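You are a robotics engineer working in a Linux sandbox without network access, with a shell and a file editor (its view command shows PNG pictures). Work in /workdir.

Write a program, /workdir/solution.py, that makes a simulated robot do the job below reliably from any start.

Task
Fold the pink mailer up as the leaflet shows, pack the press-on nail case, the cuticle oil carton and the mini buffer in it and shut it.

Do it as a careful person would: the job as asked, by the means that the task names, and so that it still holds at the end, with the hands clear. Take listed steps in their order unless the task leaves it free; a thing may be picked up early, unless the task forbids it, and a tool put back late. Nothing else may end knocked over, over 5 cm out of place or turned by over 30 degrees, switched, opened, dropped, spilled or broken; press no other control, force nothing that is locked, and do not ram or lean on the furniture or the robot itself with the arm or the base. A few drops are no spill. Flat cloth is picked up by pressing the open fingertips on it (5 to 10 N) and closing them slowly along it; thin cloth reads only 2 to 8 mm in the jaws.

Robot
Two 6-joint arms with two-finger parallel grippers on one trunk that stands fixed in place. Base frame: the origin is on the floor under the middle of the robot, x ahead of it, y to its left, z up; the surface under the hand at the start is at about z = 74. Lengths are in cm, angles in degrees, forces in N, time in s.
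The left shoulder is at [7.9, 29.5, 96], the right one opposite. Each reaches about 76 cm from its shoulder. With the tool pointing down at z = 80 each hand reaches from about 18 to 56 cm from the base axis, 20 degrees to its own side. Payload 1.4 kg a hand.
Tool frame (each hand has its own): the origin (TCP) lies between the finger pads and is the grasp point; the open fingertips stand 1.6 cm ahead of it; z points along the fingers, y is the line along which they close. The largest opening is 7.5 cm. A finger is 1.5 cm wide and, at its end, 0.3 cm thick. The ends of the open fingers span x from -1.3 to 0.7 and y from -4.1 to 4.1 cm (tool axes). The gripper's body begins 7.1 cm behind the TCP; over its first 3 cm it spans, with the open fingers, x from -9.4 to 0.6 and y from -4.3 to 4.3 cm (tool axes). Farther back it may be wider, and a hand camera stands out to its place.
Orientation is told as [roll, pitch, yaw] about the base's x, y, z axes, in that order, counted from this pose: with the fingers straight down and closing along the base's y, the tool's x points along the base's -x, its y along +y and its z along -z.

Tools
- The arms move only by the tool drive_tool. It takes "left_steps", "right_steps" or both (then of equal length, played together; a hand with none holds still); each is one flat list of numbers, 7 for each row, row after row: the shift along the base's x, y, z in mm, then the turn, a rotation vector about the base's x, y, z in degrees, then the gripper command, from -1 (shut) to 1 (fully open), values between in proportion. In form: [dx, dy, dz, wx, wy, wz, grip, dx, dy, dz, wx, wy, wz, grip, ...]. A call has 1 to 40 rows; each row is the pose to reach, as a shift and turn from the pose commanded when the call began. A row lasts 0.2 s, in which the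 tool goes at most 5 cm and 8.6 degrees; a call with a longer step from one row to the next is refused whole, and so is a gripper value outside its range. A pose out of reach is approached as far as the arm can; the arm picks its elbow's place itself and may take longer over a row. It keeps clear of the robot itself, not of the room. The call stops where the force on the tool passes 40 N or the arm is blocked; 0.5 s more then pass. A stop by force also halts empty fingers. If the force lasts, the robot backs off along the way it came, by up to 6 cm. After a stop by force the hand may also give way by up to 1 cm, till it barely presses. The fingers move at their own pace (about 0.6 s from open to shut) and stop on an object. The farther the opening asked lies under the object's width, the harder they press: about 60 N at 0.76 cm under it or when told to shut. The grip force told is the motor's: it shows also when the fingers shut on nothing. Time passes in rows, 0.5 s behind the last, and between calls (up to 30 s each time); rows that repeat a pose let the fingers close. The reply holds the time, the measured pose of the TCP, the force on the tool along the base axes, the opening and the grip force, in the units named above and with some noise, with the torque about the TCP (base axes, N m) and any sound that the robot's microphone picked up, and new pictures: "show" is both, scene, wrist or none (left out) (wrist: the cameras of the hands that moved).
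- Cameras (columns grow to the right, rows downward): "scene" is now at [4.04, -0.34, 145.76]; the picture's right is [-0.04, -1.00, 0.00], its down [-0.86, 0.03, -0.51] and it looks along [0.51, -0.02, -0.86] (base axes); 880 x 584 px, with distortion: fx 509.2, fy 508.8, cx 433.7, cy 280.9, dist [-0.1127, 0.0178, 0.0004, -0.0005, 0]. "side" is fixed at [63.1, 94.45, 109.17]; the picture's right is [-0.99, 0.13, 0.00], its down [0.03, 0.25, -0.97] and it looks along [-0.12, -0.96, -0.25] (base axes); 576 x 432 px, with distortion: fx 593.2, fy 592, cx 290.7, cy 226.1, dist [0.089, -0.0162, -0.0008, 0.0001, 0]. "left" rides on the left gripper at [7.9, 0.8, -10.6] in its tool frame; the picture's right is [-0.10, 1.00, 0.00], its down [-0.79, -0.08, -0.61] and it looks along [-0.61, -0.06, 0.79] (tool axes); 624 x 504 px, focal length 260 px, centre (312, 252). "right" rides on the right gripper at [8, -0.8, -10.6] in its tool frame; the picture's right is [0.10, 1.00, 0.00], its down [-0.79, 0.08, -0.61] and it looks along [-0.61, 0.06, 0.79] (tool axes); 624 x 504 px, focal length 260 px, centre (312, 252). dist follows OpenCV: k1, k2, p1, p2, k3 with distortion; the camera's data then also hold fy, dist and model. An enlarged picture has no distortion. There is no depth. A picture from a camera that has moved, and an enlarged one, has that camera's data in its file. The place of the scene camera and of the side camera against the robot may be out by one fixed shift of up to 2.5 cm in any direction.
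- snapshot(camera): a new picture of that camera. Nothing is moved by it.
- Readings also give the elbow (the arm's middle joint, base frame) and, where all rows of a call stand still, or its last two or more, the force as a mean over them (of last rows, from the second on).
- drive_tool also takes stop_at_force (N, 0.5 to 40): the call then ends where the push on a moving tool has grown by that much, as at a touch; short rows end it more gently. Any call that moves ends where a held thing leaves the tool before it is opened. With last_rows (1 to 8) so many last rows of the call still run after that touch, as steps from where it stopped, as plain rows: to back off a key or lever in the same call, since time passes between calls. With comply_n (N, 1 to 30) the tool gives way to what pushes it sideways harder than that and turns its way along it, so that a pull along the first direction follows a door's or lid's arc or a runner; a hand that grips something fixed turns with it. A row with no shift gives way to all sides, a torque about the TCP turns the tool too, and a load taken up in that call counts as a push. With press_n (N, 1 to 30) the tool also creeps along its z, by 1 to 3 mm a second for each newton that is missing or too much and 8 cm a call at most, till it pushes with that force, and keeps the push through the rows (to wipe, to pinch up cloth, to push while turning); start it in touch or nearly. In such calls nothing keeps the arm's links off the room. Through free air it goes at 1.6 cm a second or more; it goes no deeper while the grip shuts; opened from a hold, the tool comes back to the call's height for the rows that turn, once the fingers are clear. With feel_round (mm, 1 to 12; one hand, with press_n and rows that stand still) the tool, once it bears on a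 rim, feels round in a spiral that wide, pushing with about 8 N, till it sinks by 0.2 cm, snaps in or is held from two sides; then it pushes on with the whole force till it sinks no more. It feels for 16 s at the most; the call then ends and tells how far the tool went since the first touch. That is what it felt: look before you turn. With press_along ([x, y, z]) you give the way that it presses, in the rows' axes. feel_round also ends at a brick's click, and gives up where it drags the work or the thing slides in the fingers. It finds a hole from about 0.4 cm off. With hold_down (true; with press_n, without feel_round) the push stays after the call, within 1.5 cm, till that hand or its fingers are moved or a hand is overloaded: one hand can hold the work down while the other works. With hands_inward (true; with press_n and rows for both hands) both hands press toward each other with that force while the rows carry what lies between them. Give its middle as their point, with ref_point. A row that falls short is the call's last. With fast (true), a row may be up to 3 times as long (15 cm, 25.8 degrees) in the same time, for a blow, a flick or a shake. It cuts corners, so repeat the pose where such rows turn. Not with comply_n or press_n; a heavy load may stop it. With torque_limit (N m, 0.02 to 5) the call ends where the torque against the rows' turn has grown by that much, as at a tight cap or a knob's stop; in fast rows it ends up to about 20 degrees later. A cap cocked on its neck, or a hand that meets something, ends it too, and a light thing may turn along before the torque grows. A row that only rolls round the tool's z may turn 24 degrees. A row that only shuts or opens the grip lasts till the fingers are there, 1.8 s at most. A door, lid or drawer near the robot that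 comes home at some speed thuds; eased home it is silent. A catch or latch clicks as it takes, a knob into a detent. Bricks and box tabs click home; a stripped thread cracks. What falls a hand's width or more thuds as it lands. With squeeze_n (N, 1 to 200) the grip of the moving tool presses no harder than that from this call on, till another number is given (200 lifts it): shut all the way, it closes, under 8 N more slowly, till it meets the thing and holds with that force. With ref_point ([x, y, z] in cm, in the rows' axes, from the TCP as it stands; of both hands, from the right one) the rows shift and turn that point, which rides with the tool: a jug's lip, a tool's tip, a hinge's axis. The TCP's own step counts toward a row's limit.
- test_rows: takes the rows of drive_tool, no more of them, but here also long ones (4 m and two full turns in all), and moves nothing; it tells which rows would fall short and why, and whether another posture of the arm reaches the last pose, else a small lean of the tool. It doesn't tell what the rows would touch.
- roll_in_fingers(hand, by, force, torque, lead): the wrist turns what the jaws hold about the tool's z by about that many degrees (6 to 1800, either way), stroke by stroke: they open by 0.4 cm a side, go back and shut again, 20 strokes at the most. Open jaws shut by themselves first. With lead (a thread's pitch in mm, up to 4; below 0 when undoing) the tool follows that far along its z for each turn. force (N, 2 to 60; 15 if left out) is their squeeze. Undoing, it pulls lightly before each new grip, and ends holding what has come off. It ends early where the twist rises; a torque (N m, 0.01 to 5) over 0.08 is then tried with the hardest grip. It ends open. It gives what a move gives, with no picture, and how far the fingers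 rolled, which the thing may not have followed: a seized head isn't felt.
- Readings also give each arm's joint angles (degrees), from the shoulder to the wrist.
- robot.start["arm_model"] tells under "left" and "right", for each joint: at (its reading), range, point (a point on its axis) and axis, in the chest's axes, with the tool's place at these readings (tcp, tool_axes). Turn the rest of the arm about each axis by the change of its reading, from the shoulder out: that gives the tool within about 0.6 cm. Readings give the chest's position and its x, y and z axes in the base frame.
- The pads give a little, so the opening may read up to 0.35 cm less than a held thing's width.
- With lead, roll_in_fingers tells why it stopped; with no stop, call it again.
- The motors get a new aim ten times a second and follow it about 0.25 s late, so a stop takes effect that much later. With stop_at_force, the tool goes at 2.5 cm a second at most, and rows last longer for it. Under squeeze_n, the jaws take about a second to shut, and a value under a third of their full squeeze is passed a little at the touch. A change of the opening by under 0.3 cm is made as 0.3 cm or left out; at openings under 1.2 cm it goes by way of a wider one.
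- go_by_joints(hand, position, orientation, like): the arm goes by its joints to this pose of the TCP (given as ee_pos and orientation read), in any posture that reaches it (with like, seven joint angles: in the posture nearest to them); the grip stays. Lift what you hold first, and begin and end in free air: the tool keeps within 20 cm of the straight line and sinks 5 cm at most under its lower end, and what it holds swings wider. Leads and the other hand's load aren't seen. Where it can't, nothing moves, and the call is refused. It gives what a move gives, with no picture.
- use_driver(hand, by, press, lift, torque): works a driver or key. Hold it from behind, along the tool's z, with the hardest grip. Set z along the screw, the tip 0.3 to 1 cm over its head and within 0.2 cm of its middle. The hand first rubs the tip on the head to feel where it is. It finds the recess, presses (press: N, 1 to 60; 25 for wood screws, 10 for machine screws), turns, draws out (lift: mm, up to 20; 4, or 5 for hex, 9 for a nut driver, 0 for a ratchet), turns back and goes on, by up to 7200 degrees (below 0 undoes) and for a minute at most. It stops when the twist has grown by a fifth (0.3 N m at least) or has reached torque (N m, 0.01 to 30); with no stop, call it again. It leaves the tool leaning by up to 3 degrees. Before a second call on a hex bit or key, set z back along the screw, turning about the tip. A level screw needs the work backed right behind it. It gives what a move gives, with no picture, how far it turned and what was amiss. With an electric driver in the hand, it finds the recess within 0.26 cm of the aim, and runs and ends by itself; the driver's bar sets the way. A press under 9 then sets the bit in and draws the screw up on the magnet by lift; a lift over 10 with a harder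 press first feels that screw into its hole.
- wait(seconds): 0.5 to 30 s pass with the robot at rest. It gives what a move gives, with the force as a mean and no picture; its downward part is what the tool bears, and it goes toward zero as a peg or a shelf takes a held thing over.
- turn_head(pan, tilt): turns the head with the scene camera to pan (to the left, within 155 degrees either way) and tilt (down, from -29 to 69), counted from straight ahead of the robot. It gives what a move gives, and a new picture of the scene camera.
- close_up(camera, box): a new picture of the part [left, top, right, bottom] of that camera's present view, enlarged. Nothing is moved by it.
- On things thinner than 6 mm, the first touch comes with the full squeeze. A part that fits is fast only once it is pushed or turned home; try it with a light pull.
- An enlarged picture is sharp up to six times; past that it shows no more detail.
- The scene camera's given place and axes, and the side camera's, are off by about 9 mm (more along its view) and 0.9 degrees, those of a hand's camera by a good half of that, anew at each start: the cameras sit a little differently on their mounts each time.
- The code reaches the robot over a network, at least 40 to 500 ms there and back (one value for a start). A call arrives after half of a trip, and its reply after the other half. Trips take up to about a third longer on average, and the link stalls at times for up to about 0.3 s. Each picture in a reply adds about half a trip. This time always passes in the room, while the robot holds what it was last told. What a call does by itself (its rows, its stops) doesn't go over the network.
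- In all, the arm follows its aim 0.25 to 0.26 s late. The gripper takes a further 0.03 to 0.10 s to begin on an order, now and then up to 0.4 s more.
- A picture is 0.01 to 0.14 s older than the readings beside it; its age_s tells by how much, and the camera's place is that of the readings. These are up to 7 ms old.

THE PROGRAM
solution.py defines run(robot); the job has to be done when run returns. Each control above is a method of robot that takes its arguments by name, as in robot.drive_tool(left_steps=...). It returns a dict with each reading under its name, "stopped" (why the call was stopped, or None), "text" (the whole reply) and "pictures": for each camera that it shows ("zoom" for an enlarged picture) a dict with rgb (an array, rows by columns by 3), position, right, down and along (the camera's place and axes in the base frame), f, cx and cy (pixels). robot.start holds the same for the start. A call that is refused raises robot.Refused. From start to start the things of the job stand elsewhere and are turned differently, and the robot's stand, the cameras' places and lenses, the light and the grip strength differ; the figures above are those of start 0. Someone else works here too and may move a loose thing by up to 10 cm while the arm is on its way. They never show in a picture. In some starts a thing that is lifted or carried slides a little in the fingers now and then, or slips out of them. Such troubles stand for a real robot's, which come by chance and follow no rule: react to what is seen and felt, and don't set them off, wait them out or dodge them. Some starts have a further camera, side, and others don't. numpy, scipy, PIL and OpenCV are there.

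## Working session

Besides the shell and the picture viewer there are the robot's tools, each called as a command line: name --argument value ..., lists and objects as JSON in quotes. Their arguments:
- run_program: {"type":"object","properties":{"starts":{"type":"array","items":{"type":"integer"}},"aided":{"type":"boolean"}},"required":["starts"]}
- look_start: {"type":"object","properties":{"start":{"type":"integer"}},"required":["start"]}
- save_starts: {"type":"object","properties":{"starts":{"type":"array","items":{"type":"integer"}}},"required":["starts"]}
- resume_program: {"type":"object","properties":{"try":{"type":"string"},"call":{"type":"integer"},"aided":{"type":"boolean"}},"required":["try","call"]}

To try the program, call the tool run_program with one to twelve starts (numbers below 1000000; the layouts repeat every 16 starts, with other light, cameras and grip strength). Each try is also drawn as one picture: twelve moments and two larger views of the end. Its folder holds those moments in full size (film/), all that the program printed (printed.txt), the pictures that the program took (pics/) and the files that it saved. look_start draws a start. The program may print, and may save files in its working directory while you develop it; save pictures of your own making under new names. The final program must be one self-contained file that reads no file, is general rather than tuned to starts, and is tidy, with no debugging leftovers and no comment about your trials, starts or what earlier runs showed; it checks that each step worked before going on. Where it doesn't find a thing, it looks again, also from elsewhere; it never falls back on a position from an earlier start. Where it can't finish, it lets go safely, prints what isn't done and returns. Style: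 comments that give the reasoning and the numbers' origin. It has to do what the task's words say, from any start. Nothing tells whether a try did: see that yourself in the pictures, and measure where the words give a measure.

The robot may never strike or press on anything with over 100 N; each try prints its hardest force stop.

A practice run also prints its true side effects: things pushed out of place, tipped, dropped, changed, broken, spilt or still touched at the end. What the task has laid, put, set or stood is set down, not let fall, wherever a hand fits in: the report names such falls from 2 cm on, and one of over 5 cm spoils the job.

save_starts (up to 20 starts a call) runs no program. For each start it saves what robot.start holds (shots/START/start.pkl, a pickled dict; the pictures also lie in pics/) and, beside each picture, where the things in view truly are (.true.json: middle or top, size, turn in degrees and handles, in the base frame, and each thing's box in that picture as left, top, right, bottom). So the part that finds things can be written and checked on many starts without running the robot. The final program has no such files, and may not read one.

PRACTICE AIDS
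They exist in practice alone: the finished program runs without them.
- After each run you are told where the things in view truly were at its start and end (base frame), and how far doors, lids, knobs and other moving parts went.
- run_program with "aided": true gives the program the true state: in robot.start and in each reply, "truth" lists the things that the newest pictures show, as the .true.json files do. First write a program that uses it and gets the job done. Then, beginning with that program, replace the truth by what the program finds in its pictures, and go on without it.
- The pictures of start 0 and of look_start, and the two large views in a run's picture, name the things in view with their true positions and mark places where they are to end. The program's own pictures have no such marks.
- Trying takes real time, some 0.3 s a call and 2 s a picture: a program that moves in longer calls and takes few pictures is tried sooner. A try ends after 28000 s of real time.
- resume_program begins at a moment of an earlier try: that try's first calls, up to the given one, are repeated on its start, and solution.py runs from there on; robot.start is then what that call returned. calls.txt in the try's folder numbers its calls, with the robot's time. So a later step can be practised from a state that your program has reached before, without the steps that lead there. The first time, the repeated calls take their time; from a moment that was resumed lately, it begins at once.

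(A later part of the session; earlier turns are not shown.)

```bash
cd /workdir/src; cat d_model.py e_see.py
```

```text
# ---------------------------------------------------------------- the mailer

CARD = 0.3


def blank():
    """Panel -> (parent, a point of its crease, the way out from it, outline), measured on the flat blank.

    u runs to the right and v to the back, from the middle of the base.
    """
    def box(u0, u1, v0, v1):
        return [(u0, v0), (u1, v0), (u1, v1), (u0, v1)]
    tuck = [(-8.17, 23.6), (8.17, 23.6), (8.17, 27.5), (6.4, 29.3), (-6.4, 29.3), (-8.17, 27.5)]
    ear = [(9.5, 6.1), (14.95, 6.1), (14.95, 10.3), (12.35, 11.75), (9.5, 11.75)]
    wing = [(8.73 + 5.27 * k, 12.4 + 5.0 * k ** 1.8) for k in np.linspace(0, 1, 6)] + [(14, 21.1), (8.73, 23)]
    inner = [(16.82, -5.6), (22.85, -5.3), (22.85, 5.3), (16.82, 5.6)]
    panels = {'base': (None, (0, 0), (1, 0), box(-9.82, 9.82, -5.9, 5.9)),
              'front': ('base', (0, -5.9), (0, -1), box(-9.48, 9.48, -12.2, -5.9)),
              'back': ('base', (0, 5.9), (0, 1), box(-9.48, 9.48, 5.9, 12.2)),
              'lid': ('back', (0, 12.2), (0, 1), box(-8.73, 8.73, 12.2, 23.6)),
              'tuck': ('lid', (0, 23.6), (0, 1), tuck)}
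    for side, s in (('R', 1), ('L', -1)):
        for name, parent, crease, outline in (('fear', 'front', 9.5, [(u, -v) for u, v in ear]), ('bear', 'back', 9.5, ear),
                                              ('wing', 'lid', 8.73, wing), ('outer', 'base', 9.82, box(9.82, 16.12, -5.9, 5.9)),
                                              ('top', 'outer' + side, 16.12, box(16.12, 16.82, -5.6, 5.6)),
                                              ('inner', 'top' + side, 16.82, inner)):
            panels[name + side] = parent, (s * crease, 0), (s, 0), [(s * u, v) for u, v in outline]
    return panels


def half_planes(outline):
    """Inward normals and offsets of a convex outline's sides."""
    P = vec(outline)
    N = unit((np.roll(P, -1, 0) - P)[:, ::-1] * (-1, 1))
    N *= np.sign(dot(P.mean(0) - P, N))[:, None]
    return N.T, dot(P, N)


PANELS = blank()
SIDES = {name: half_planes(panel[3]) for name, panel in PANELS.items()}
SIGN = {'R': 1, 'L': -1}


def springs_back_to(bend):
    """The angle at which a crease rests after it was bent this far (a line through measured pairs)."""
    return 0.62 * max(bend - 14, 0)


def bend_for(rest):
    return rest / 0.62 + 14


def crease_torque(length, bend, rest=0):
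    """N cm that hold a crease of this length at an angle: elastic near its rest, and softer where it yields."""
    return 0.028 * length * min(bend - rest, bend - springs_back_to(bend))


class Mailer:
    """The middle and turn of the base, and the angle of every crease; the base's is how far it is rocked back."""

    name = 'pink mailer'

    def __init__(self, centre, yaw, **angles):
        self.centre, self.yaw = vec(centre[0], centre[1], TABLE), yaw
        self.angle = {name: angles.get(name, 0.0) for name in PANELS}
        self.R = rot(UP, yaw)
        self.u, self.v = self.R[:, 0], self.R[:, 1]
        rocked = self.R @ rot((-1, 0, 0), self.angle['base'])
        self.frames = {'base': (rocked, self.at(0, 5.9, CARD / 2) - 5.9 * rocked[:, 1])}

    def but(self, **angles):
        return Mailer(self.centre, self.yaw, **{**self.angle, **angles})

    def settled(self):
        """A crease that seems to be open by less than can be measured lies flat."""
        return self.but(**{name: 0.0 for name, angle in self.angle.items() if abs(angle) < 7})

    def moved(self, centre, yaw):
        return Mailer(centre, yaw, **self.angle)

    def at(self, u, v, z=0.0):
        return self.centre + self.R @ vec(u, v, z)

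    def local(self, p):
        return (p - self.centre) @ self.R

    def frame(self, name):
        """Turn and shift that take a panel from the flat blank to where it is."""
        if name not in self.frames:
            parent, crease, out, _ = PANELS[name]
            R, t = self.frame(parent)
            Q = R @ rot((out[1], -out[0], 0), self.angle[name])
            self.frames[name] = Q, t + (R - Q) @ vec(*crease, 0)
        return self.frames[name]

    def on(self, name, uv, over=0.0):
        """Where points of the blank are, so far over the middle of the card."""
        R, t = self.frame(name)
        return t + vec(uv) @ R[:, :2].T + over * R[:, 2]

    def across(self, name):
        """The way from a panel's crease to its free edge, and the way that it faces."""
        R = self.frame(name)[0]
        return R @ vec(*PANELS[name][2], 0), R[:, 2]

    def crease(self, name):
        """A point of a panel's crease, the way out from it on the flat, and the way that the panel first rises."""
        parent, point, out, _ = PANELS[name]
        R = self.frame(parent)[0]
        return self.on(parent, point), R @ vec(*out, 0), R[:, 2]

    def outline(self, name):
        return self.on(name, PANELS[name][3])

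    def shapes(self):
        return [self.outline(name) for name in PANELS]

    def rims(self):
        return np.concatenate([P + k * (np.roll(P, 1, 0) - P) for P in self.shapes() for k in (0, .25, .5, .75)])

    def beside(self, name, X):
        """How far points lie outside a panel's outline (below 0: inside), and how far over its middle."""
        R, t = self.frame(name)
        L, (N, offset) = (X - t) @ R, SIDES[name]
        return (offset - L[..., :2] @ N).max(-1), L[..., 2]

    def gap(self, name, X):
        outside, over = self.beside(name, X)
        return np.hypot(np.maximum(outside, 0), over) - CARD / 2


# ---------------------------------------------------------------- seeing the mailer

def edge_samples(pitch=0.7):
    """Points along the blank's cut edges and creases: panel's number, place, direction, and 1 on a crease."""
    rows = []
    for k, (name, (parent, crease, out, outline)) in enumerate(PANELS.items()):
        for a, b in zip(vec(outline), np.roll(outline, -1, 0)):
            def along(point, way):
                return abs((a - point) @ way) + abs((b - point) @ way) < 0.02
            if not any(child[0] == name and along(*child[1:3]) for child in PANELS.values()):
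                n = max(1, round(norm(b - a) / pitch))
                rows += [(k, *(a + (b - a) * (i + .5) / n), *unit(b - a), bool(parent) and along(crease, out)) for i in range(n)]
    return vec(rows)


def carried_by(name):
    return {name}.union(*[carried_by(child) for child, panel in PANELS.items() if panel[0] == name])


SAMPLES = edge_samples()
MOVES_WITH = {name: np.isin(SAMPLES[:, 0], [list(PANELS).index(n) for n in carried_by(name)]) for name in PANELS}


def card_depth(mailer, eye, X):
    """Where the rays from the eye through X first meet card, as a share of the way to X (inf: nowhere)."""
    first = np.full(len(X), np.inf)
    for name, (N, offset) in SIDES.items():
        R, t = mailer.frame(name)
        start, rays = (eye - t) @ R, (X - eye) @ R
        k = (np.sign(start[2]) * CARD / 2 - start[2]) / (rays[:, 2] + 1e-9)
        hit = (k > 0) & ((start[:2] + k[:, None] * rays[:, :2]) @ N > offset).all(1)
        first = np.where(hit, np.minimum(first, k), first)
    return first


def colours(rgb, blur=0.9):
    """Pinkness, yellowness and lightness. As logarithms they change by a mere constant with light and colour cast."""
    r, g, b = np.moveaxis(np.log(cv2.GaussianBlur(rgb.astype(np.float32), (0, 0), blur) + 12), -1, 0)
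    return r + b - 2 * g, r - b, (r + g + b) / 3


class View:
    """A picture made ready for fitting. turn (about the pivot) and shift put its camera's place right."""

    def __init__(self, picture, pivot=None, balls=()):
        self.given, self.rgb = picture, picture['rgb']
        self.pivot = picture['position'] if pivot is None else pivot
        self.turn, self.shift = np.eye(3), np.zeros(3)
        self.pink, self.yellow, self.light = colours(self.rgb)
        self.blind = np.zeros_like(self.pink)
        ring = np.outer(cos(np.arange(0, 360, 30)), picture['right']) + np.outer(sin(np.arange(0, 360, 30)), picture['down'])
        for X, r in balls:
            ray = X - picture['position']
            if ray @ picture['along'] > max(0.45 * norm(ray), r):
                cv2.fillConvexPoly(self.blind, np.int32(project(picture, X + 1.15 * r * ring)), 1)

    @property
    def camera(self):
        return {**self.given, 'position': self.pivot + self.turn @ (self.given['position'] - self.pivot) + self.shift,
                **{k: self.turn @ self.given[k] for k in ('right', 'down', 'along')}}

    def scale(self, X):
        """Pixels to the centimetre."""
        cam = self.camera
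        return cam['f'] / np.median((X - cam['position']) @ cam['along'])

    def edges(self, mailer):
        """The model's edges in sight: sample, place, pixel, normal in the picture (off the card), and if on the outline."""
        cam = self.camera
        eye, (X, T) = cam['position'], np.zeros((2, len(SAMPLES), 3))
        for k, name in enumerate(PANELS):
            (R, t), i = mailer.frame(name), SAMPLES[:, 0] == k
            X[i] = t + SAMPLES[i, 1:3] @ R[:, :2].T + R[:, 2] * np.sign((eye - t) @ R[:, 2]) * CARD / 2
            T[i] = SAMPLES[i, 3:5] @ R[:, :2].T
        px = project(cam, X)
        i = np.flatnonzero((unit(X - eye) @ cam['along'] > 0.45) & (px > 4).all(1) & (px + 5 < self.pink.shape[::-1]).all(1))
        X, T, px = X[i], T[i], px[i]
        side = unit(np.cross(X - eye, T))
        here, one, other = card_depth(mailer, eye, np.r_[X, X + side * .45, X - side * .45]).reshape(3, -1)
        seen = (here > 1 - 0.35 / norm(X - eye)) & np.isfinite(np.minimum(one, other))
        side *= np.where(np.isfinite(other), 1, -1)[:, None]
        N = unit((project(cam, X + T * .1) - px)[:, ::-1] * (-1, 1))
        N *= np.sign(dot(project(cam, X + side * .1) - px, N))[:, None]
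        return i[seen], X[seen], px[seen], N[seen], np.isinf(np.maximum(one, other))[seen]

    def evidence(self, px, N, rim, reach, step, half):
        """How much like the expected edge the picture looks (0 to 1) at each offset along the normals; nan where hidden."""
        k = round(max(half, 3) / step)
        offsets = np.arange(-reach - k, reach + k + 1) * step

        def profile(image, slides=(-.7, 0, .7), border=cv2.BORDER_REPLICATE):
            lines = [px[:, None] + N[:, None] * offsets[:, None] + N[:, None, ::-1] * (-s * k * step, s * k * step) for s in slides]
            return np.mean([cv2.remap(image, np.float32(m), None, cv2.INTER_LINEAR, borderMode=border, borderValue=1) for m in lines], 0)

        def change(values, by):
            return values[:, k - by:len(offsets) - k - by] - values[:, k + by:len(offsets) - k + by]
        pink, light = profile(self.pink), profile(self.light)
        # The outline is where the pink ends; an edge in front of other card is a step or a dark line in the lightness.
        furrow = (light[:, :-2 * k] + light[:, 2 * k:]) / 2 - light[:, k:-k]
        line = np.maximum(np.abs(change(light, 1)) / .16, furrow / .08) * (np.abs(change(pink, k)) < .25)
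        strength = np.maximum(np.where(rim[:, None], change(pink, k // 2) / .09, line), 0) ** 2
        likeness = strength / (1 + strength) * np.where(rim, 1, .6)[:, None]
        return np.where(profile(self.blind, (0,), cv2.BORDER_CONSTANT)[:, k:-k] < .01, likeness, np.nan)


def best_offsets(J, likeness, prior, wide, rng):
    """The changes z (in units of their spread) that bring the edges, which move by J z, onto what looks like them."""
    n, rows, z = likeness.shape[1] // 2, np.arange(len(J)), np.zeros(J.shape[1])
    cover = np.eye(len(z))
    for blur in (6, 5, 4, 3, 2.5, 2) if wide else ():
        soft = cv2.GaussianBlur(cv2.dilate(np.float32(likeness), np.ones((1, int(blur) * 2 - 1))), (31, 1), blur / 1.5)
        soft, Z = np.pad(soft, ((0, 0), (1, 1)), constant_values=.1), rng.multivariate_normal(z, cover, 1500)
        score = soft[rows, np.clip(np.rint(Z @ J.T) + n + 1, 0, 2 * n + 2).astype(int)].sum(1) - 1.5 * dot(Z + prior, Z + prior)
        best = Z[np.argsort(-score)[:60]]
        z, cover = best.mean(0), np.cov(best.T) * 1.3 + 1e-4 * np.eye(len(z))
    offsets = np.arange(-n, n + 1)
    for width in np.geomspace(min(6, n / 2.5), 1.5, 8):
        near = np.exp(-.5 * ((offsets - (J @ z)[:, None]) / width) ** 2)
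        pull = near * likeness ** 2
        aim = pull @ offsets / (pull.sum(1) + 1e-9)
        weight = pull.sum(1) / (pull.sum(1) + 0.05 * near.sum(1) + 1e-9) / (4 * max(width, 2) ** 2)
        H = J.T @ (J * weight[:, None]) + np.eye(len(z))
        z = np.linalg.solve(H, J.T @ (weight * aim) - prior)
    return z


def fit(view, mailer, turn=0, shift=0, place=0, yaw=0, reach=2.5, **creases):
    """Fit the camera, the base and the creases to a picture; the arguments tell how unsure each is.

    Gives the mailer, and the share of its outline that was found.
    """
    spread = vec([turn] * 3 + [shift] * 3 + [place] * 2 + [yaw] + list(creases.values())) + 1e-3
    total, rng = 0 * spread, np.random.default_rng(0)
    for search in (reach, 1.0, 0.4):
        i, X, px, N, rim = view.edges(mailer)
        if len(i) < 12:
            return mailer, 0.0
        cam, scale = view.camera, view.scale(X)
        step = max(0.6, 0.06 * scale)
        n = int(search * scale / step) + 2
        likeness = view.evidence(px, N, rim, n, step, 0.25 * scale)
        G = np.stack([dot(project(cam, X + e * .05) - px, N) / .05 for e in np.eye(3)], 1) / step

        def about(point):
            return np.radians(np.cross(X - point, G))
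        J = [-about(view.pivot + view.shift), -G, G[:, :2], about(mailer.centre)[:, 2:]]
        for name in creases:
            point, out, up = mailer.crease(name)
            J.append((about(point) @ np.cross(out, up) * MOVES_WITH[name][i])[:, None])
        J = np.hstack(J) * spread
        z = best_offsets(J, np.nan_to_num(likeness, nan=.1), total / spread, search > 1.5, rng)
        d = z * spread
        total += d
        view.turn, view.shift = spin(d[:3]) @ view.turn, view.shift + d[3:6]
        mailer = mailer.moved(mailer.centre[:2] + d[6:8], mailer.yaw + d[8])
        mailer = mailer.but(**{name: mailer.angle[name] + a for name, a in zip(creases, d[9:])})
    found = likeness[np.arange(len(i)), np.clip(np.rint(J @ z) + n, 0, 2 * n).astype(int)][rim]
    return mailer, (found > .4).sum() / max(np.isfinite(found).sum(), 12)


def agreement(view, mailer):
    """Each edge sample that the picture bears out, within 0.2 cm, counts for the model; each other one against it."""
    i, X, px, N, rim = view.edges(mailer)
    if not len(i):
        return 0.0
    scale = view.scale(X)
    step = max(0.6, 0.06 * scale)
    return np.nansum(view.evidence(px, N, rim, int(0.2 * scale / step) + 1, step, 0.25 * scale).max(1) - np.where(rim, .45, .25))


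def scan(views, mailer, name, spread):
    """Try a crease at every angle that it may have, for a bend that failed leaves it far from the expected one."""
    angles = mailer.angle[name] + 4 * np.arange(-spread, spread + 1)
    low, high = (-90, 92) if name == 'lid' else (-2, 125 if name[:4] in ('wing', 'tuck') else 100)
    # The two creases of a side wall's narrow top bend alike.
    states = [mailer.but(**{name: a, name.replace('inner', 'top'): a}) for a in np.unique(np.clip(angles, low, high))]
    return max(states, key=lambda state: sum(agreement(view, state) for view in views) - 0.5 * abs(state.angle[name] - mailer.angle[name]) / spread)


def mount_error(picture, p, R, opening):
    """The shift of a hand's camera (tool axes) that puts the open fingertips where it shows them; None if unclear."""
    tips, found = p + vec([(0.6, s * (opening / 2 + .15), TIP) for s in (-1, 1)]) @ R.T, []
    red = cv2.GaussianBlur(picture['rgb'][..., 0].astype(np.float32), (0, 0), 0.7)
    for x, y in np.int32(project(picture, tips)):
        window = red[y - 30:y + 45, x - 30:x + 30]
        ground, finger = np.median(window[:8]), np.percentile(window, 5)
        dark = cv2.morphologyEx(np.uint8(window < .55 * finger + .45 * ground), cv2.MORPH_OPEN, np.ones((3, 3)))
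        n, labels = cv2.connectedComponents(dark)
        rows, columns = np.nonzero(labels == 1 + np.argmax(np.bincount(labels[-1], minlength=n + 1)[1:]))
        if ground < 1.7 * finger + 10 or len(rows) < 100 or rows.min() < 3 or (rows <= rows.min() + 3).sum() > 45:
            return None
        found.append((x - 30 + columns[rows <= rows.min() + 2].mean(), y - 30.5 + rows.min()))
    best = least_squares(lambda d: (project({**picture, 'position': picture['position'] + R @ d}, tips) - found).ravel(), np.zeros(3))
    return best.x if np.abs(best.fun).max() < 2.5 and norm(best.x) < 2 else None
```

```bash
cd /workdir/src; cat f_find.py g_plan.py
```

```text
# ---------------------------------------------------------------- finding things on the table

class Map:
    """A level square seen from above; rows run along x and columns along y."""

    def __init__(self, middle, half, cell):
        self.middle, self.cell, self.n = middle, cell, int(half / cell)

    def of(self, view, image):
        """What an image holds at each cell; 0 where that is out of sight."""
        k, cam = np.arange(-self.n, self.n + 1) * self.cell, view.camera
        P = self.middle + np.stack(np.broadcast_arrays(k[:, None], k, 0), -1).reshape(-1, 3)
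        px = np.where((unit(P - cam['position']) @ cam['along'])[:, None] > 0.5, project(cam, P), -9)
        return cv2.remap(np.float32(image * (1 - view.blind)), np.float32(px).reshape(len(k), len(k), 2), None, cv2.INTER_LINEAR)

    def cells(self, P):
        return ((P - self.middle) / self.cell + self.n)[..., :2]

    def read(self, image, P):
        return image[tuple(np.moveaxis(np.clip(np.rint(self.cells(P)), 0, 2 * self.n).astype(int), -1, 0))]

    def shadow(self, view, shapes):
        """The cells that convex shapes hide from a camera."""
        eye, mask = view.camera['position'], np.zeros((2 * self.n + 1,) * 2, np.uint8)
        for P in shapes:
            cells = self.cells(eye + (P - eye) * (self.middle[2] - eye[2]) / (P[:, 2:] - eye[2]))
            cv2.fillConvexPoly(mask, cv2.convexHull(np.int32(16 * cells[:, ::-1])), 1, shift=4)
        return mask


def disc(radius):
    return cv2.getStructuringElement(cv2.MORPH_ELLIPSE, (2 * radius + 1,) * 2)


def match(view, votes, thing, radius, yaws, cell):
    """Slide and turn a thing until its shapes cover votes of 1 with votes of -1 around. Gives it and a score up to 1."""
    middle = np.r_[thing.centre[:2], np.median(np.concatenate(thing.shapes())[:, 2])]
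    size = 1.3 * norm(np.concatenate(thing.shapes()) - middle).max() + 6 * cell
    small, large, best = Map(middle, size, cell), Map(middle, size + radius, cell), (-np.inf, thing)
    ground = large.of(view, np.clip(votes, -1, 1))
    for yaw in yaws:
        inside = small.shadow(view, thing.moved(thing.centre, yaw).shapes())
        ring = cv2.dilate(inside, disc(3)) - inside
        kernel = cv2.GaussianBlur(np.float32(inside / inside.sum() - ring / ring.sum()) / 2, (0, 0), 0.7)
        _, score, _, at = cv2.minMaxLoc(cv2.matchTemplate(ground, kernel, cv2.TM_CCORR))
        if score > best[0]:
            best = score, thing.moved(middle[:2] + (vec(at[::-1]) - large.n + small.n) * cell, yaw)
    return best[::-1]


def wood_colour(view):
    """Pinkness and yellowness of the table, the most yellow large thing before the robot. Other colours count from these."""
    pink, yellow, seen = (Map(vec(52, 0, TABLE), 33, 1).of(view, image) for image in (view.pink, view.yellow, 1))
    order = np.argsort((2 * pink - yellow)[seen > .99])
    return [np.median(image[seen > .99][order[len(order) // 20:len(order) // 3]]) for image in (pink, yellow)]


TRAY, CASE, CARTON, BUFFER = 'order tray', 'press-on nail case', 'cuticle oil carton', 'mini buffer'
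SIZES = {TRAY: vec(16, 21, 1.2), CASE: vec(8.5, 5.2, 1.6), CARTON: vec(11, 1.8, 1.7), BUFFER: vec(7.5, 2.4, 1.6)}
TRAY_FLOOR = 0.4
# The case is as white as the tray, so it is found by the red and yellow nails on its label: middle and half width of each.
NAILS = [(a, b, width) for a, width in ((-3.25, .54), (0, .47), (3.25, .35)) for b in (1.42, -0.64)]


def votes_for(name, pink, yellow):
    """Above 0 where the colour, counted from the table's, is a thing's. Each limit lies half way to the nearest other colour."""
    if name == TRAY:
        return np.minimum(np.maximum(2 * pink - yellow - .2, -pink - .1), 2 * (.17 - pink)) / .1
    if name == CASE:
        return np.maximum(np.minimum(pink - .45, yellow - .1), np.minimum(-pink - .2, yellow - .3)) / .1
    if name == CARTON:
        return np.minimum(-pink - .11, .45 - yellow) / .06
    if name == BUFFER:
        return np.minimum(pink - .2, -yellow - .29) / .07
    return np.minimum(pink - .14, .6 - pink) / .04


class Thing:
    """The tray or one of the goods; centre is the middle of its underside."""

    def __init__(self, name, centre, yaw):
        self.name, self.size, self.centre, self.yaw, self.R = name, SIZES[name], centre, yaw, rot(UP, yaw)

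    def moved(self, centre, yaw):
        return Thing(self.name, np.r_[centre, self.centre[len(centre):]], yaw)

    def at(self, shares):
        return self.centre + (vec(shares) * self.size) @ self.R.T

    def corners(self):
        return self.at(list(product((-.5, .5), (-.5, .5), (0, 1))))

    def shapes(self):
        if self.name != CASE:
            return [self.corners()]
        k = np.arange(0, 360, 30)
        return [self.at(np.stack([a + width * cos(k), b + 0.88 * sin(k), self.size[2] + 0 * k], 1) / self.size) for a, b, width in NAILS]

    def underside(self):
        return self.at(list(product(np.linspace(-.5, .5, 7), np.linspace(-.5, .5, 7 if self.name == TRAY else 2), (0,))))

    def gap(self, X):
        return box_gap((X - self.centre) @ self.R, self.size * (-.5, -.5, -9), self.size * (.5, .5, 1))


def find(view, wood, thing, radius, turn=180):
    """Search for the mailer or a thing near where it is believed to be: first roughly, then closely."""
    votes = votes_for(thing.name, view.pink - wood[0], view.yellow - wood[1])
    cell = 0.25 if thing.name in (CASE, CARTON, BUFFER) else 0.8
    thing, _ = match(view, votes, thing, radius, thing.yaw + np.arange(-turn, turn, 6), cell)
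    return match(view, votes, thing, 1 + radius / 5, thing.yaw + np.arange(-6, 7), 0.4 * cell)


class Table:
    """The table's edge and its free part. One picture tells no height, so all behind that part counts as 30 cm tall."""

    def __init__(self, view, wood, mailer, tray):
        self.map = Map(vec(55, -5, TABLE), 65, 0.5)
        pink, yellow = (self.map.of(view, cv2.GaussianBlur(a - b, (0, 0), 1.2)) for a, b in zip((view.pink, view.yellow), wood))
        seen, grey = self.map.of(view, 1) > .99, 2 * pink - yellow
        known = self.map.shadow(view, mailer.shapes() + tray.shapes())
        rgb = np.dstack([self.map.of(view, view.rgb[..., k]) for k in range(3)])
        # Glare pales the wood but is lighter than it. From cells that are surely one or the other, both spread up to an edge.
        glare = rgb[..., 0] > np.median(rgb[seen & (grey < .06), 0]) - 5
        other = (grey > .3) & ~glare & (cv2.dilate(known, disc(3)) == 0)
        sure = [cv2.erode(np.uint8(mask), disc(2)) for mask in (seen & ((grey < .1) | (known > 0)), ~seen | other)]
        top = cv2.morphologyEx(np.uint8(cv2.watershed(np.uint8(rgb), np.int32(sure[0] + 2 * sure[1])) == 1), cv2.MORPH_OPEN, disc(4))
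        outline = max(cv2.findContours(top, cv2.RETR_EXTERNAL, cv2.CHAIN_APPROX_SIMPLE)[0], key=cv2.contourArea)
        free, whole = (cv2.fillPoly(0 * top, [line], 1) for line in (outline, cv2.convexHull(outline)))
        behind = cv2.morphologyEx((np.maximum.accumulate(free) - free) * seen, cv2.MORPH_OPEN, disc(8))
        self.inside, self.free = self.depth(whole), self.depth(1 - behind)

    def depth(self, mask):
        return self.map.cell * np.subtract(*(cv2.distanceTransform(m, cv2.DIST_L2, 5).clip(0, 999) for m in (mask, 1 - mask)))

    def gap(self, X):
        """Beyond the edge a finger would find nothing to stand on, so that is out of bounds too."""
        height = X[..., 2] - TABLE
        return np.minimum(np.maximum(self.map.read(self.free, X), height - 30), np.maximum(self.map.read(self.inside, X), 3 * height - 2))


# ---------------------------------------------------------------- planning

ROOMY = 2.5                                      # more clearance than this is no better
CHEST = vec(-50, -50, 79.5), vec(16.1, 50, 85.4)  # the plate under the arms, which the robot guards
PARKED = {name: fk(name, vec(-70, 10, 85, 70, 90, 0)) for name in HANDS}  # out at the sides, out of the head's view
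# A hand is steered by its fingertips, so a gap counts for more there than at the wrist. They may touch what they work on.
WORTH = np.r_[np.interp(BALLS[:, 2], (-8, 1.6), (1, 3)), np.ones(9)]
AT_WORK = np.r_[np.where(BALLS[:, 2] > -3, 9, 0), np.zeros(9)]


def ball_gaps(X, r, Y, s):
    """The least gap between each set of balls X[i] and the balls Y."""
    squares = dot(X, X)[..., None] + dot(Y, Y) - 2 * X @ Y.T
    return (np.sqrt(np.maximum(squares, 0)) - s - r[:, None]).min((-1, -2))


def commanded(hand, P, R, push):
    """The poses by which the command leads a pushing hand. It is these that the robot keeps clear of its other arm."""
    q = ik(hand, P, R)[0]
    return fk(hand, q + give(hand, q, push + 0 * P))


class Space:
    """Where an arm may be: inside its limits, and clear of robot, table, mailer and whatever else stands there."""

    def __init__(self):
        self.table, self.things, self.loads = None, {}, {}
        self.skew = {name: np.eye(3) for name in HANDS}

    def reach(self, hand, P, R, push=ZERO):
        """The room to the joints' limits, 5 degrees to the cm. It is the command, which leads a pushing hand, that must be in reach."""
        q, margin, _ = ik(hand, P, self.skew[hand].T @ R)
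        if push.any():
            q = q + give(hand, q, push + 0 * P)
            margin = np.minimum(margin, np.minimum(q - RANGES[:, 0], RANGES[:, 1] - q).min(-1) + 2)
        return (margin - 3) / 5

    def gap(self, X, mailer, touching=(), allowance=0):
        """How far points are from the table, the mailer and the low things. Panels that lie flat are part of the table."""
        gaps = {name: mailer.gap(name, X) for name in PANELS if mailer.outline(name)[:, 2].max() > TABLE + 0.7}
        gaps.update({name: thing.gap(X) for name, thing in self.things.items()}, table=X[..., 2] - TABLE)
        return np.min([gap + allowance * (name in touching) for name, gap in gaps.items()], 0)

    def room(self, hand, P, R, jaws, mailer, touching=(), other=None):
        """The clearance of poses in cm."""
        X, r, _ = body(hand, P, R, jaws)
        near, far = self.gap(X, mailer, touching, AT_WORK), np.minimum(box_gap(X, *CHEST), self.table.gap(X))
        room = np.minimum(np.minimum((near - r) * WORTH, far - r).min(-1), self.reach(hand, P, R))
        if hand in self.loads:
            room = np.minimum(room, 1.5 * self.gap(P[:, None] + self.loads[hand] @ np.swapaxes(R, -1, -2), mailer).min(-1))
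        return room if other is None else np.minimum(room, ball_gaps(X, r, *other) - 1)

    def standing_room(self, mailer):
        """How far the mailer is from other things, and its base from the table's edge."""
        X = mailer.rims()
        gaps = [self.table.map.read(self.table.free, X), self.table.map.read(self.table.inside, mailer.outline('base')) + 2, box_gap(X, *CHEST)]
        return min(gap.min() for gap in gaps + [thing.gap(X) for thing in self.things.values()])

    def rate(self, hand, steps, touching, other=None):
        """The least clearance along the steps for each of the choices that they hold."""
        room = np.minimum(np.min([self.reach(hand, step.p, step.R, step.push) for step in steps], 0), ROOMY)
        for step in steps:
            i = np.flatnonzero(room > -0.5)
            room[i] = np.minimum(room[i], self.room(hand, step.p[i], step.R[i], step.jaws, step.mailer, touching, other))
        return room

    def route(self, hand, start, goal, jaws, mailer, other, touching=()):
        """Poses that lead from one pose to another through free air, and their least clearance."""
        def lifted(pose, rise, back):
            p, R = pose
            return [(p + rise * k * (UP * (1 - back) - R[:, 2] * back), R) for k in (.25, .5, .75, 1)]
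        lifts = [(0, 0), (4, 0), (4, 1), (9, 0), (9, 1)]
        vias = list(product((0, 6, 13, 22), (0, 0.35, 0.75)))
        parked, best = ik(hand, *PARKED[hand])[0], None
        for first, last, (rise, inward) in sorted(product(lifts, lifts, vias), key=lambda c: c[0][0] + c[1][0] + c[2][0] + 25 * c[2][1]):
            up, down = lifted(start, *first), lifted(goal, *last)[::-1]
            a, b = ik(hand, *up[-1])[0], ik(hand, *down[0])[0]
            p, R = fk(hand, (a + b) / 2 * (1 - inward) + parked * inward)
            via, k = ik(hand, p + rise * UP, R)[0], np.linspace(0, 1, 2 + int(np.abs(b - a).max() / 7 + rise / 2 + 10 * inward))[:, None]
            poses = up + list(zip(*fk(hand, a + (b - a) * k + 4 * k * (1 - k) * (via - (a + b) / 2)))) + down + [goal]
            P, R = map(np.array, zip(*poses))
            room = self.room(hand, P, R, jaws, mailer, touching, other)
            # The ends are as close to things as the work needs; from there the clearance has to grow.
            wanted = np.min([np.full(len(P), 2.0)] + [room[i] + 0.3 * norm(P - P[i]) for i in (0, -1)], 0)
            lack = (wanted - room).max() + max(0.0, -room.min())
            if best is None or lack < best[0] - 0.1:
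                best = lack, poses, room.min()
            if best[0] < 0.25:
                break
        return best[1:]


def turns(out, leans, tilts, twists):
    """Tool axes in the mailer's frame, and a cost: leaning toward out and along the crease, closing along out."""
    out = vec(*out, 0)
    lean, tilt, twist = vec(list(product(leans, tilts, twists))).T
    along = np.cross(UP, out)
    R = spin(np.outer(lean, along)) @ spin(np.outer(tilt, out)) @ spin(np.outer(twist, UP)) @ axes(-UP, along)
    return R, np.abs(lean - leans[0]) / 80 + np.abs(tilt) / 80 + np.abs(wrap(twist, 180)) / 200


def leaning(leans, headings=8, rolls=12):
    """Tool axes that lean by these angles in every direction and are rolled every way, and their leans."""
    lean, heading, roll = vec([c for c in product(leans, np.arange(headings) * 360 / headings, np.arange(rolls) * 360 / rolls)
                               if c[0] or not c[1]]).T
    return spin(arm_plane(heading)[0] * lean[:, None]) @ spin(np.outer(roll, UP)) @ axes(-UP, vec(1, 0, 0)), lean


class Way:
    """A piece of work and the ways to do it. steps(mailer, turn, spot) gives its poses, for one choice or for many."""

    def __init__(self, steps, turned, spots, touching, cost=0.0):
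        self.steps, self.touching = steps, touching
        self.turn, self.cost = np.repeat(turned[0], len(spots), 0), np.repeat(turned[1], len(spots)) + cost
        self.spot = np.tile(vec(spots), (len(turned[0]), 1))


class Plan:
    """One way, the hand that takes it, and the other hand's hold."""

    def __init__(self, way, i, hand, hold, room, score):
        self.way, self.i, self.hand, self.hold, self.room, self.score = way, i, hand, hold, room, score

    def steps(self, mailer):
        return list(self.way.steps(mailer, self.way.turn[self.i], self.way.spot[self.i]))


def alone(space, mailer, way, hand, other, like=None):
    """The best way for one hand beside the balls of the other arm, with the tool turned much like a given one."""
    steps = list(way.steps(mailer, way.turn, way.spot))
    room = space.rate(hand, steps, way.touching, other)
    score = room - way.cost - (0 if like is None else norm(rotvec(steps[0].R @ like.T)) / 60)
    i = np.argmax(np.where(room > 0, score, room - 99))
    return Plan(way, i, hand, None, room[i], score[i])


def choose(space, mailer, ways, holds, held=None):
    """The best pair of a way to work and a hold for the other hand. held is a hold that a hand has already."""
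    best = None
    for way, hand in product(ways, HANDS):
        steps = list(way.steps(mailer, way.turn, way.spot))
        room = space.rate(hand, steps, way.touching)
        order = [i for i in np.argsort(way.cost - room)[:25] if room[i] > -0.5]
        if not order or (best and room[order[0]] - way.cost[order[0]] <= best.score):
            continue
        if not holds:
            best = Plan(way, order[0], hand, None, room[order[0]], room[order[0]] - way.cost[order[0]])
            continue
        other, states, options = OTHER[hand], [step.mailer for step in (steps[0], steps[len(steps) // 2], steps[-1])], []
        for hold in holds:
            first, second, *_, last = hold.steps(mailer, hold.turn, hold.spot)
            rooms = space.rate(other, [first, second] + [last._replace(mailer=state) for state in states], hold.touching)
            costs = hold.cost - 0.8 * (np.arange(len(rooms)) == held.i if held and held.way is hold and held.hand == other else 0)
            options += [(rooms[j], costs[j], hold, j, last.p[j], last.R[j], last.jaws) for j in np.argsort(costs - rooms)[:400] if rooms[j] > -0.5]
        if not options:
            continue
        rooms, costs, kinds, numbers, P, R, jaws = map(np.array, zip(*options))
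        Y, s, _ = body(other, P, R, jaws)
        for i in order:
            bound = np.minimum(rooms, room[i]) - costs - way.cost[i]
            j = np.flatnonzero(bound > (best.score + 0.05 if best else -9))
            if len(j):
                poses = [(step.p[i], step.R[i], step.jaws) for step in steps[:-1:2] + steps[-1:]]
                poses += [(*commanded(hand, step.p[i], step.R[i], (step.push + 0 * step.p)[i]), step.jaws) for step in steps[-1:2:-2]]
                X = np.concatenate([body(hand, *pose)[0][::2] for pose in poses])
                gaps = np.minimum(ball_gaps(np.float32(Y[j]), s, np.float32(X), np.resize(s[::2], len(X))) - 1.2, np.minimum(rooms[j], room[i]))
                k = np.argmax(gaps - costs[j])
                score = gaps[k] - costs[j[k]] - way.cost[i]
                if not best or score > best.score:
                    best = Plan(way, i, hand, Plan(kinds[j[k]], numbers[j[k]], other, None, gaps[k], 0), gaps[k], score)
    return best
```

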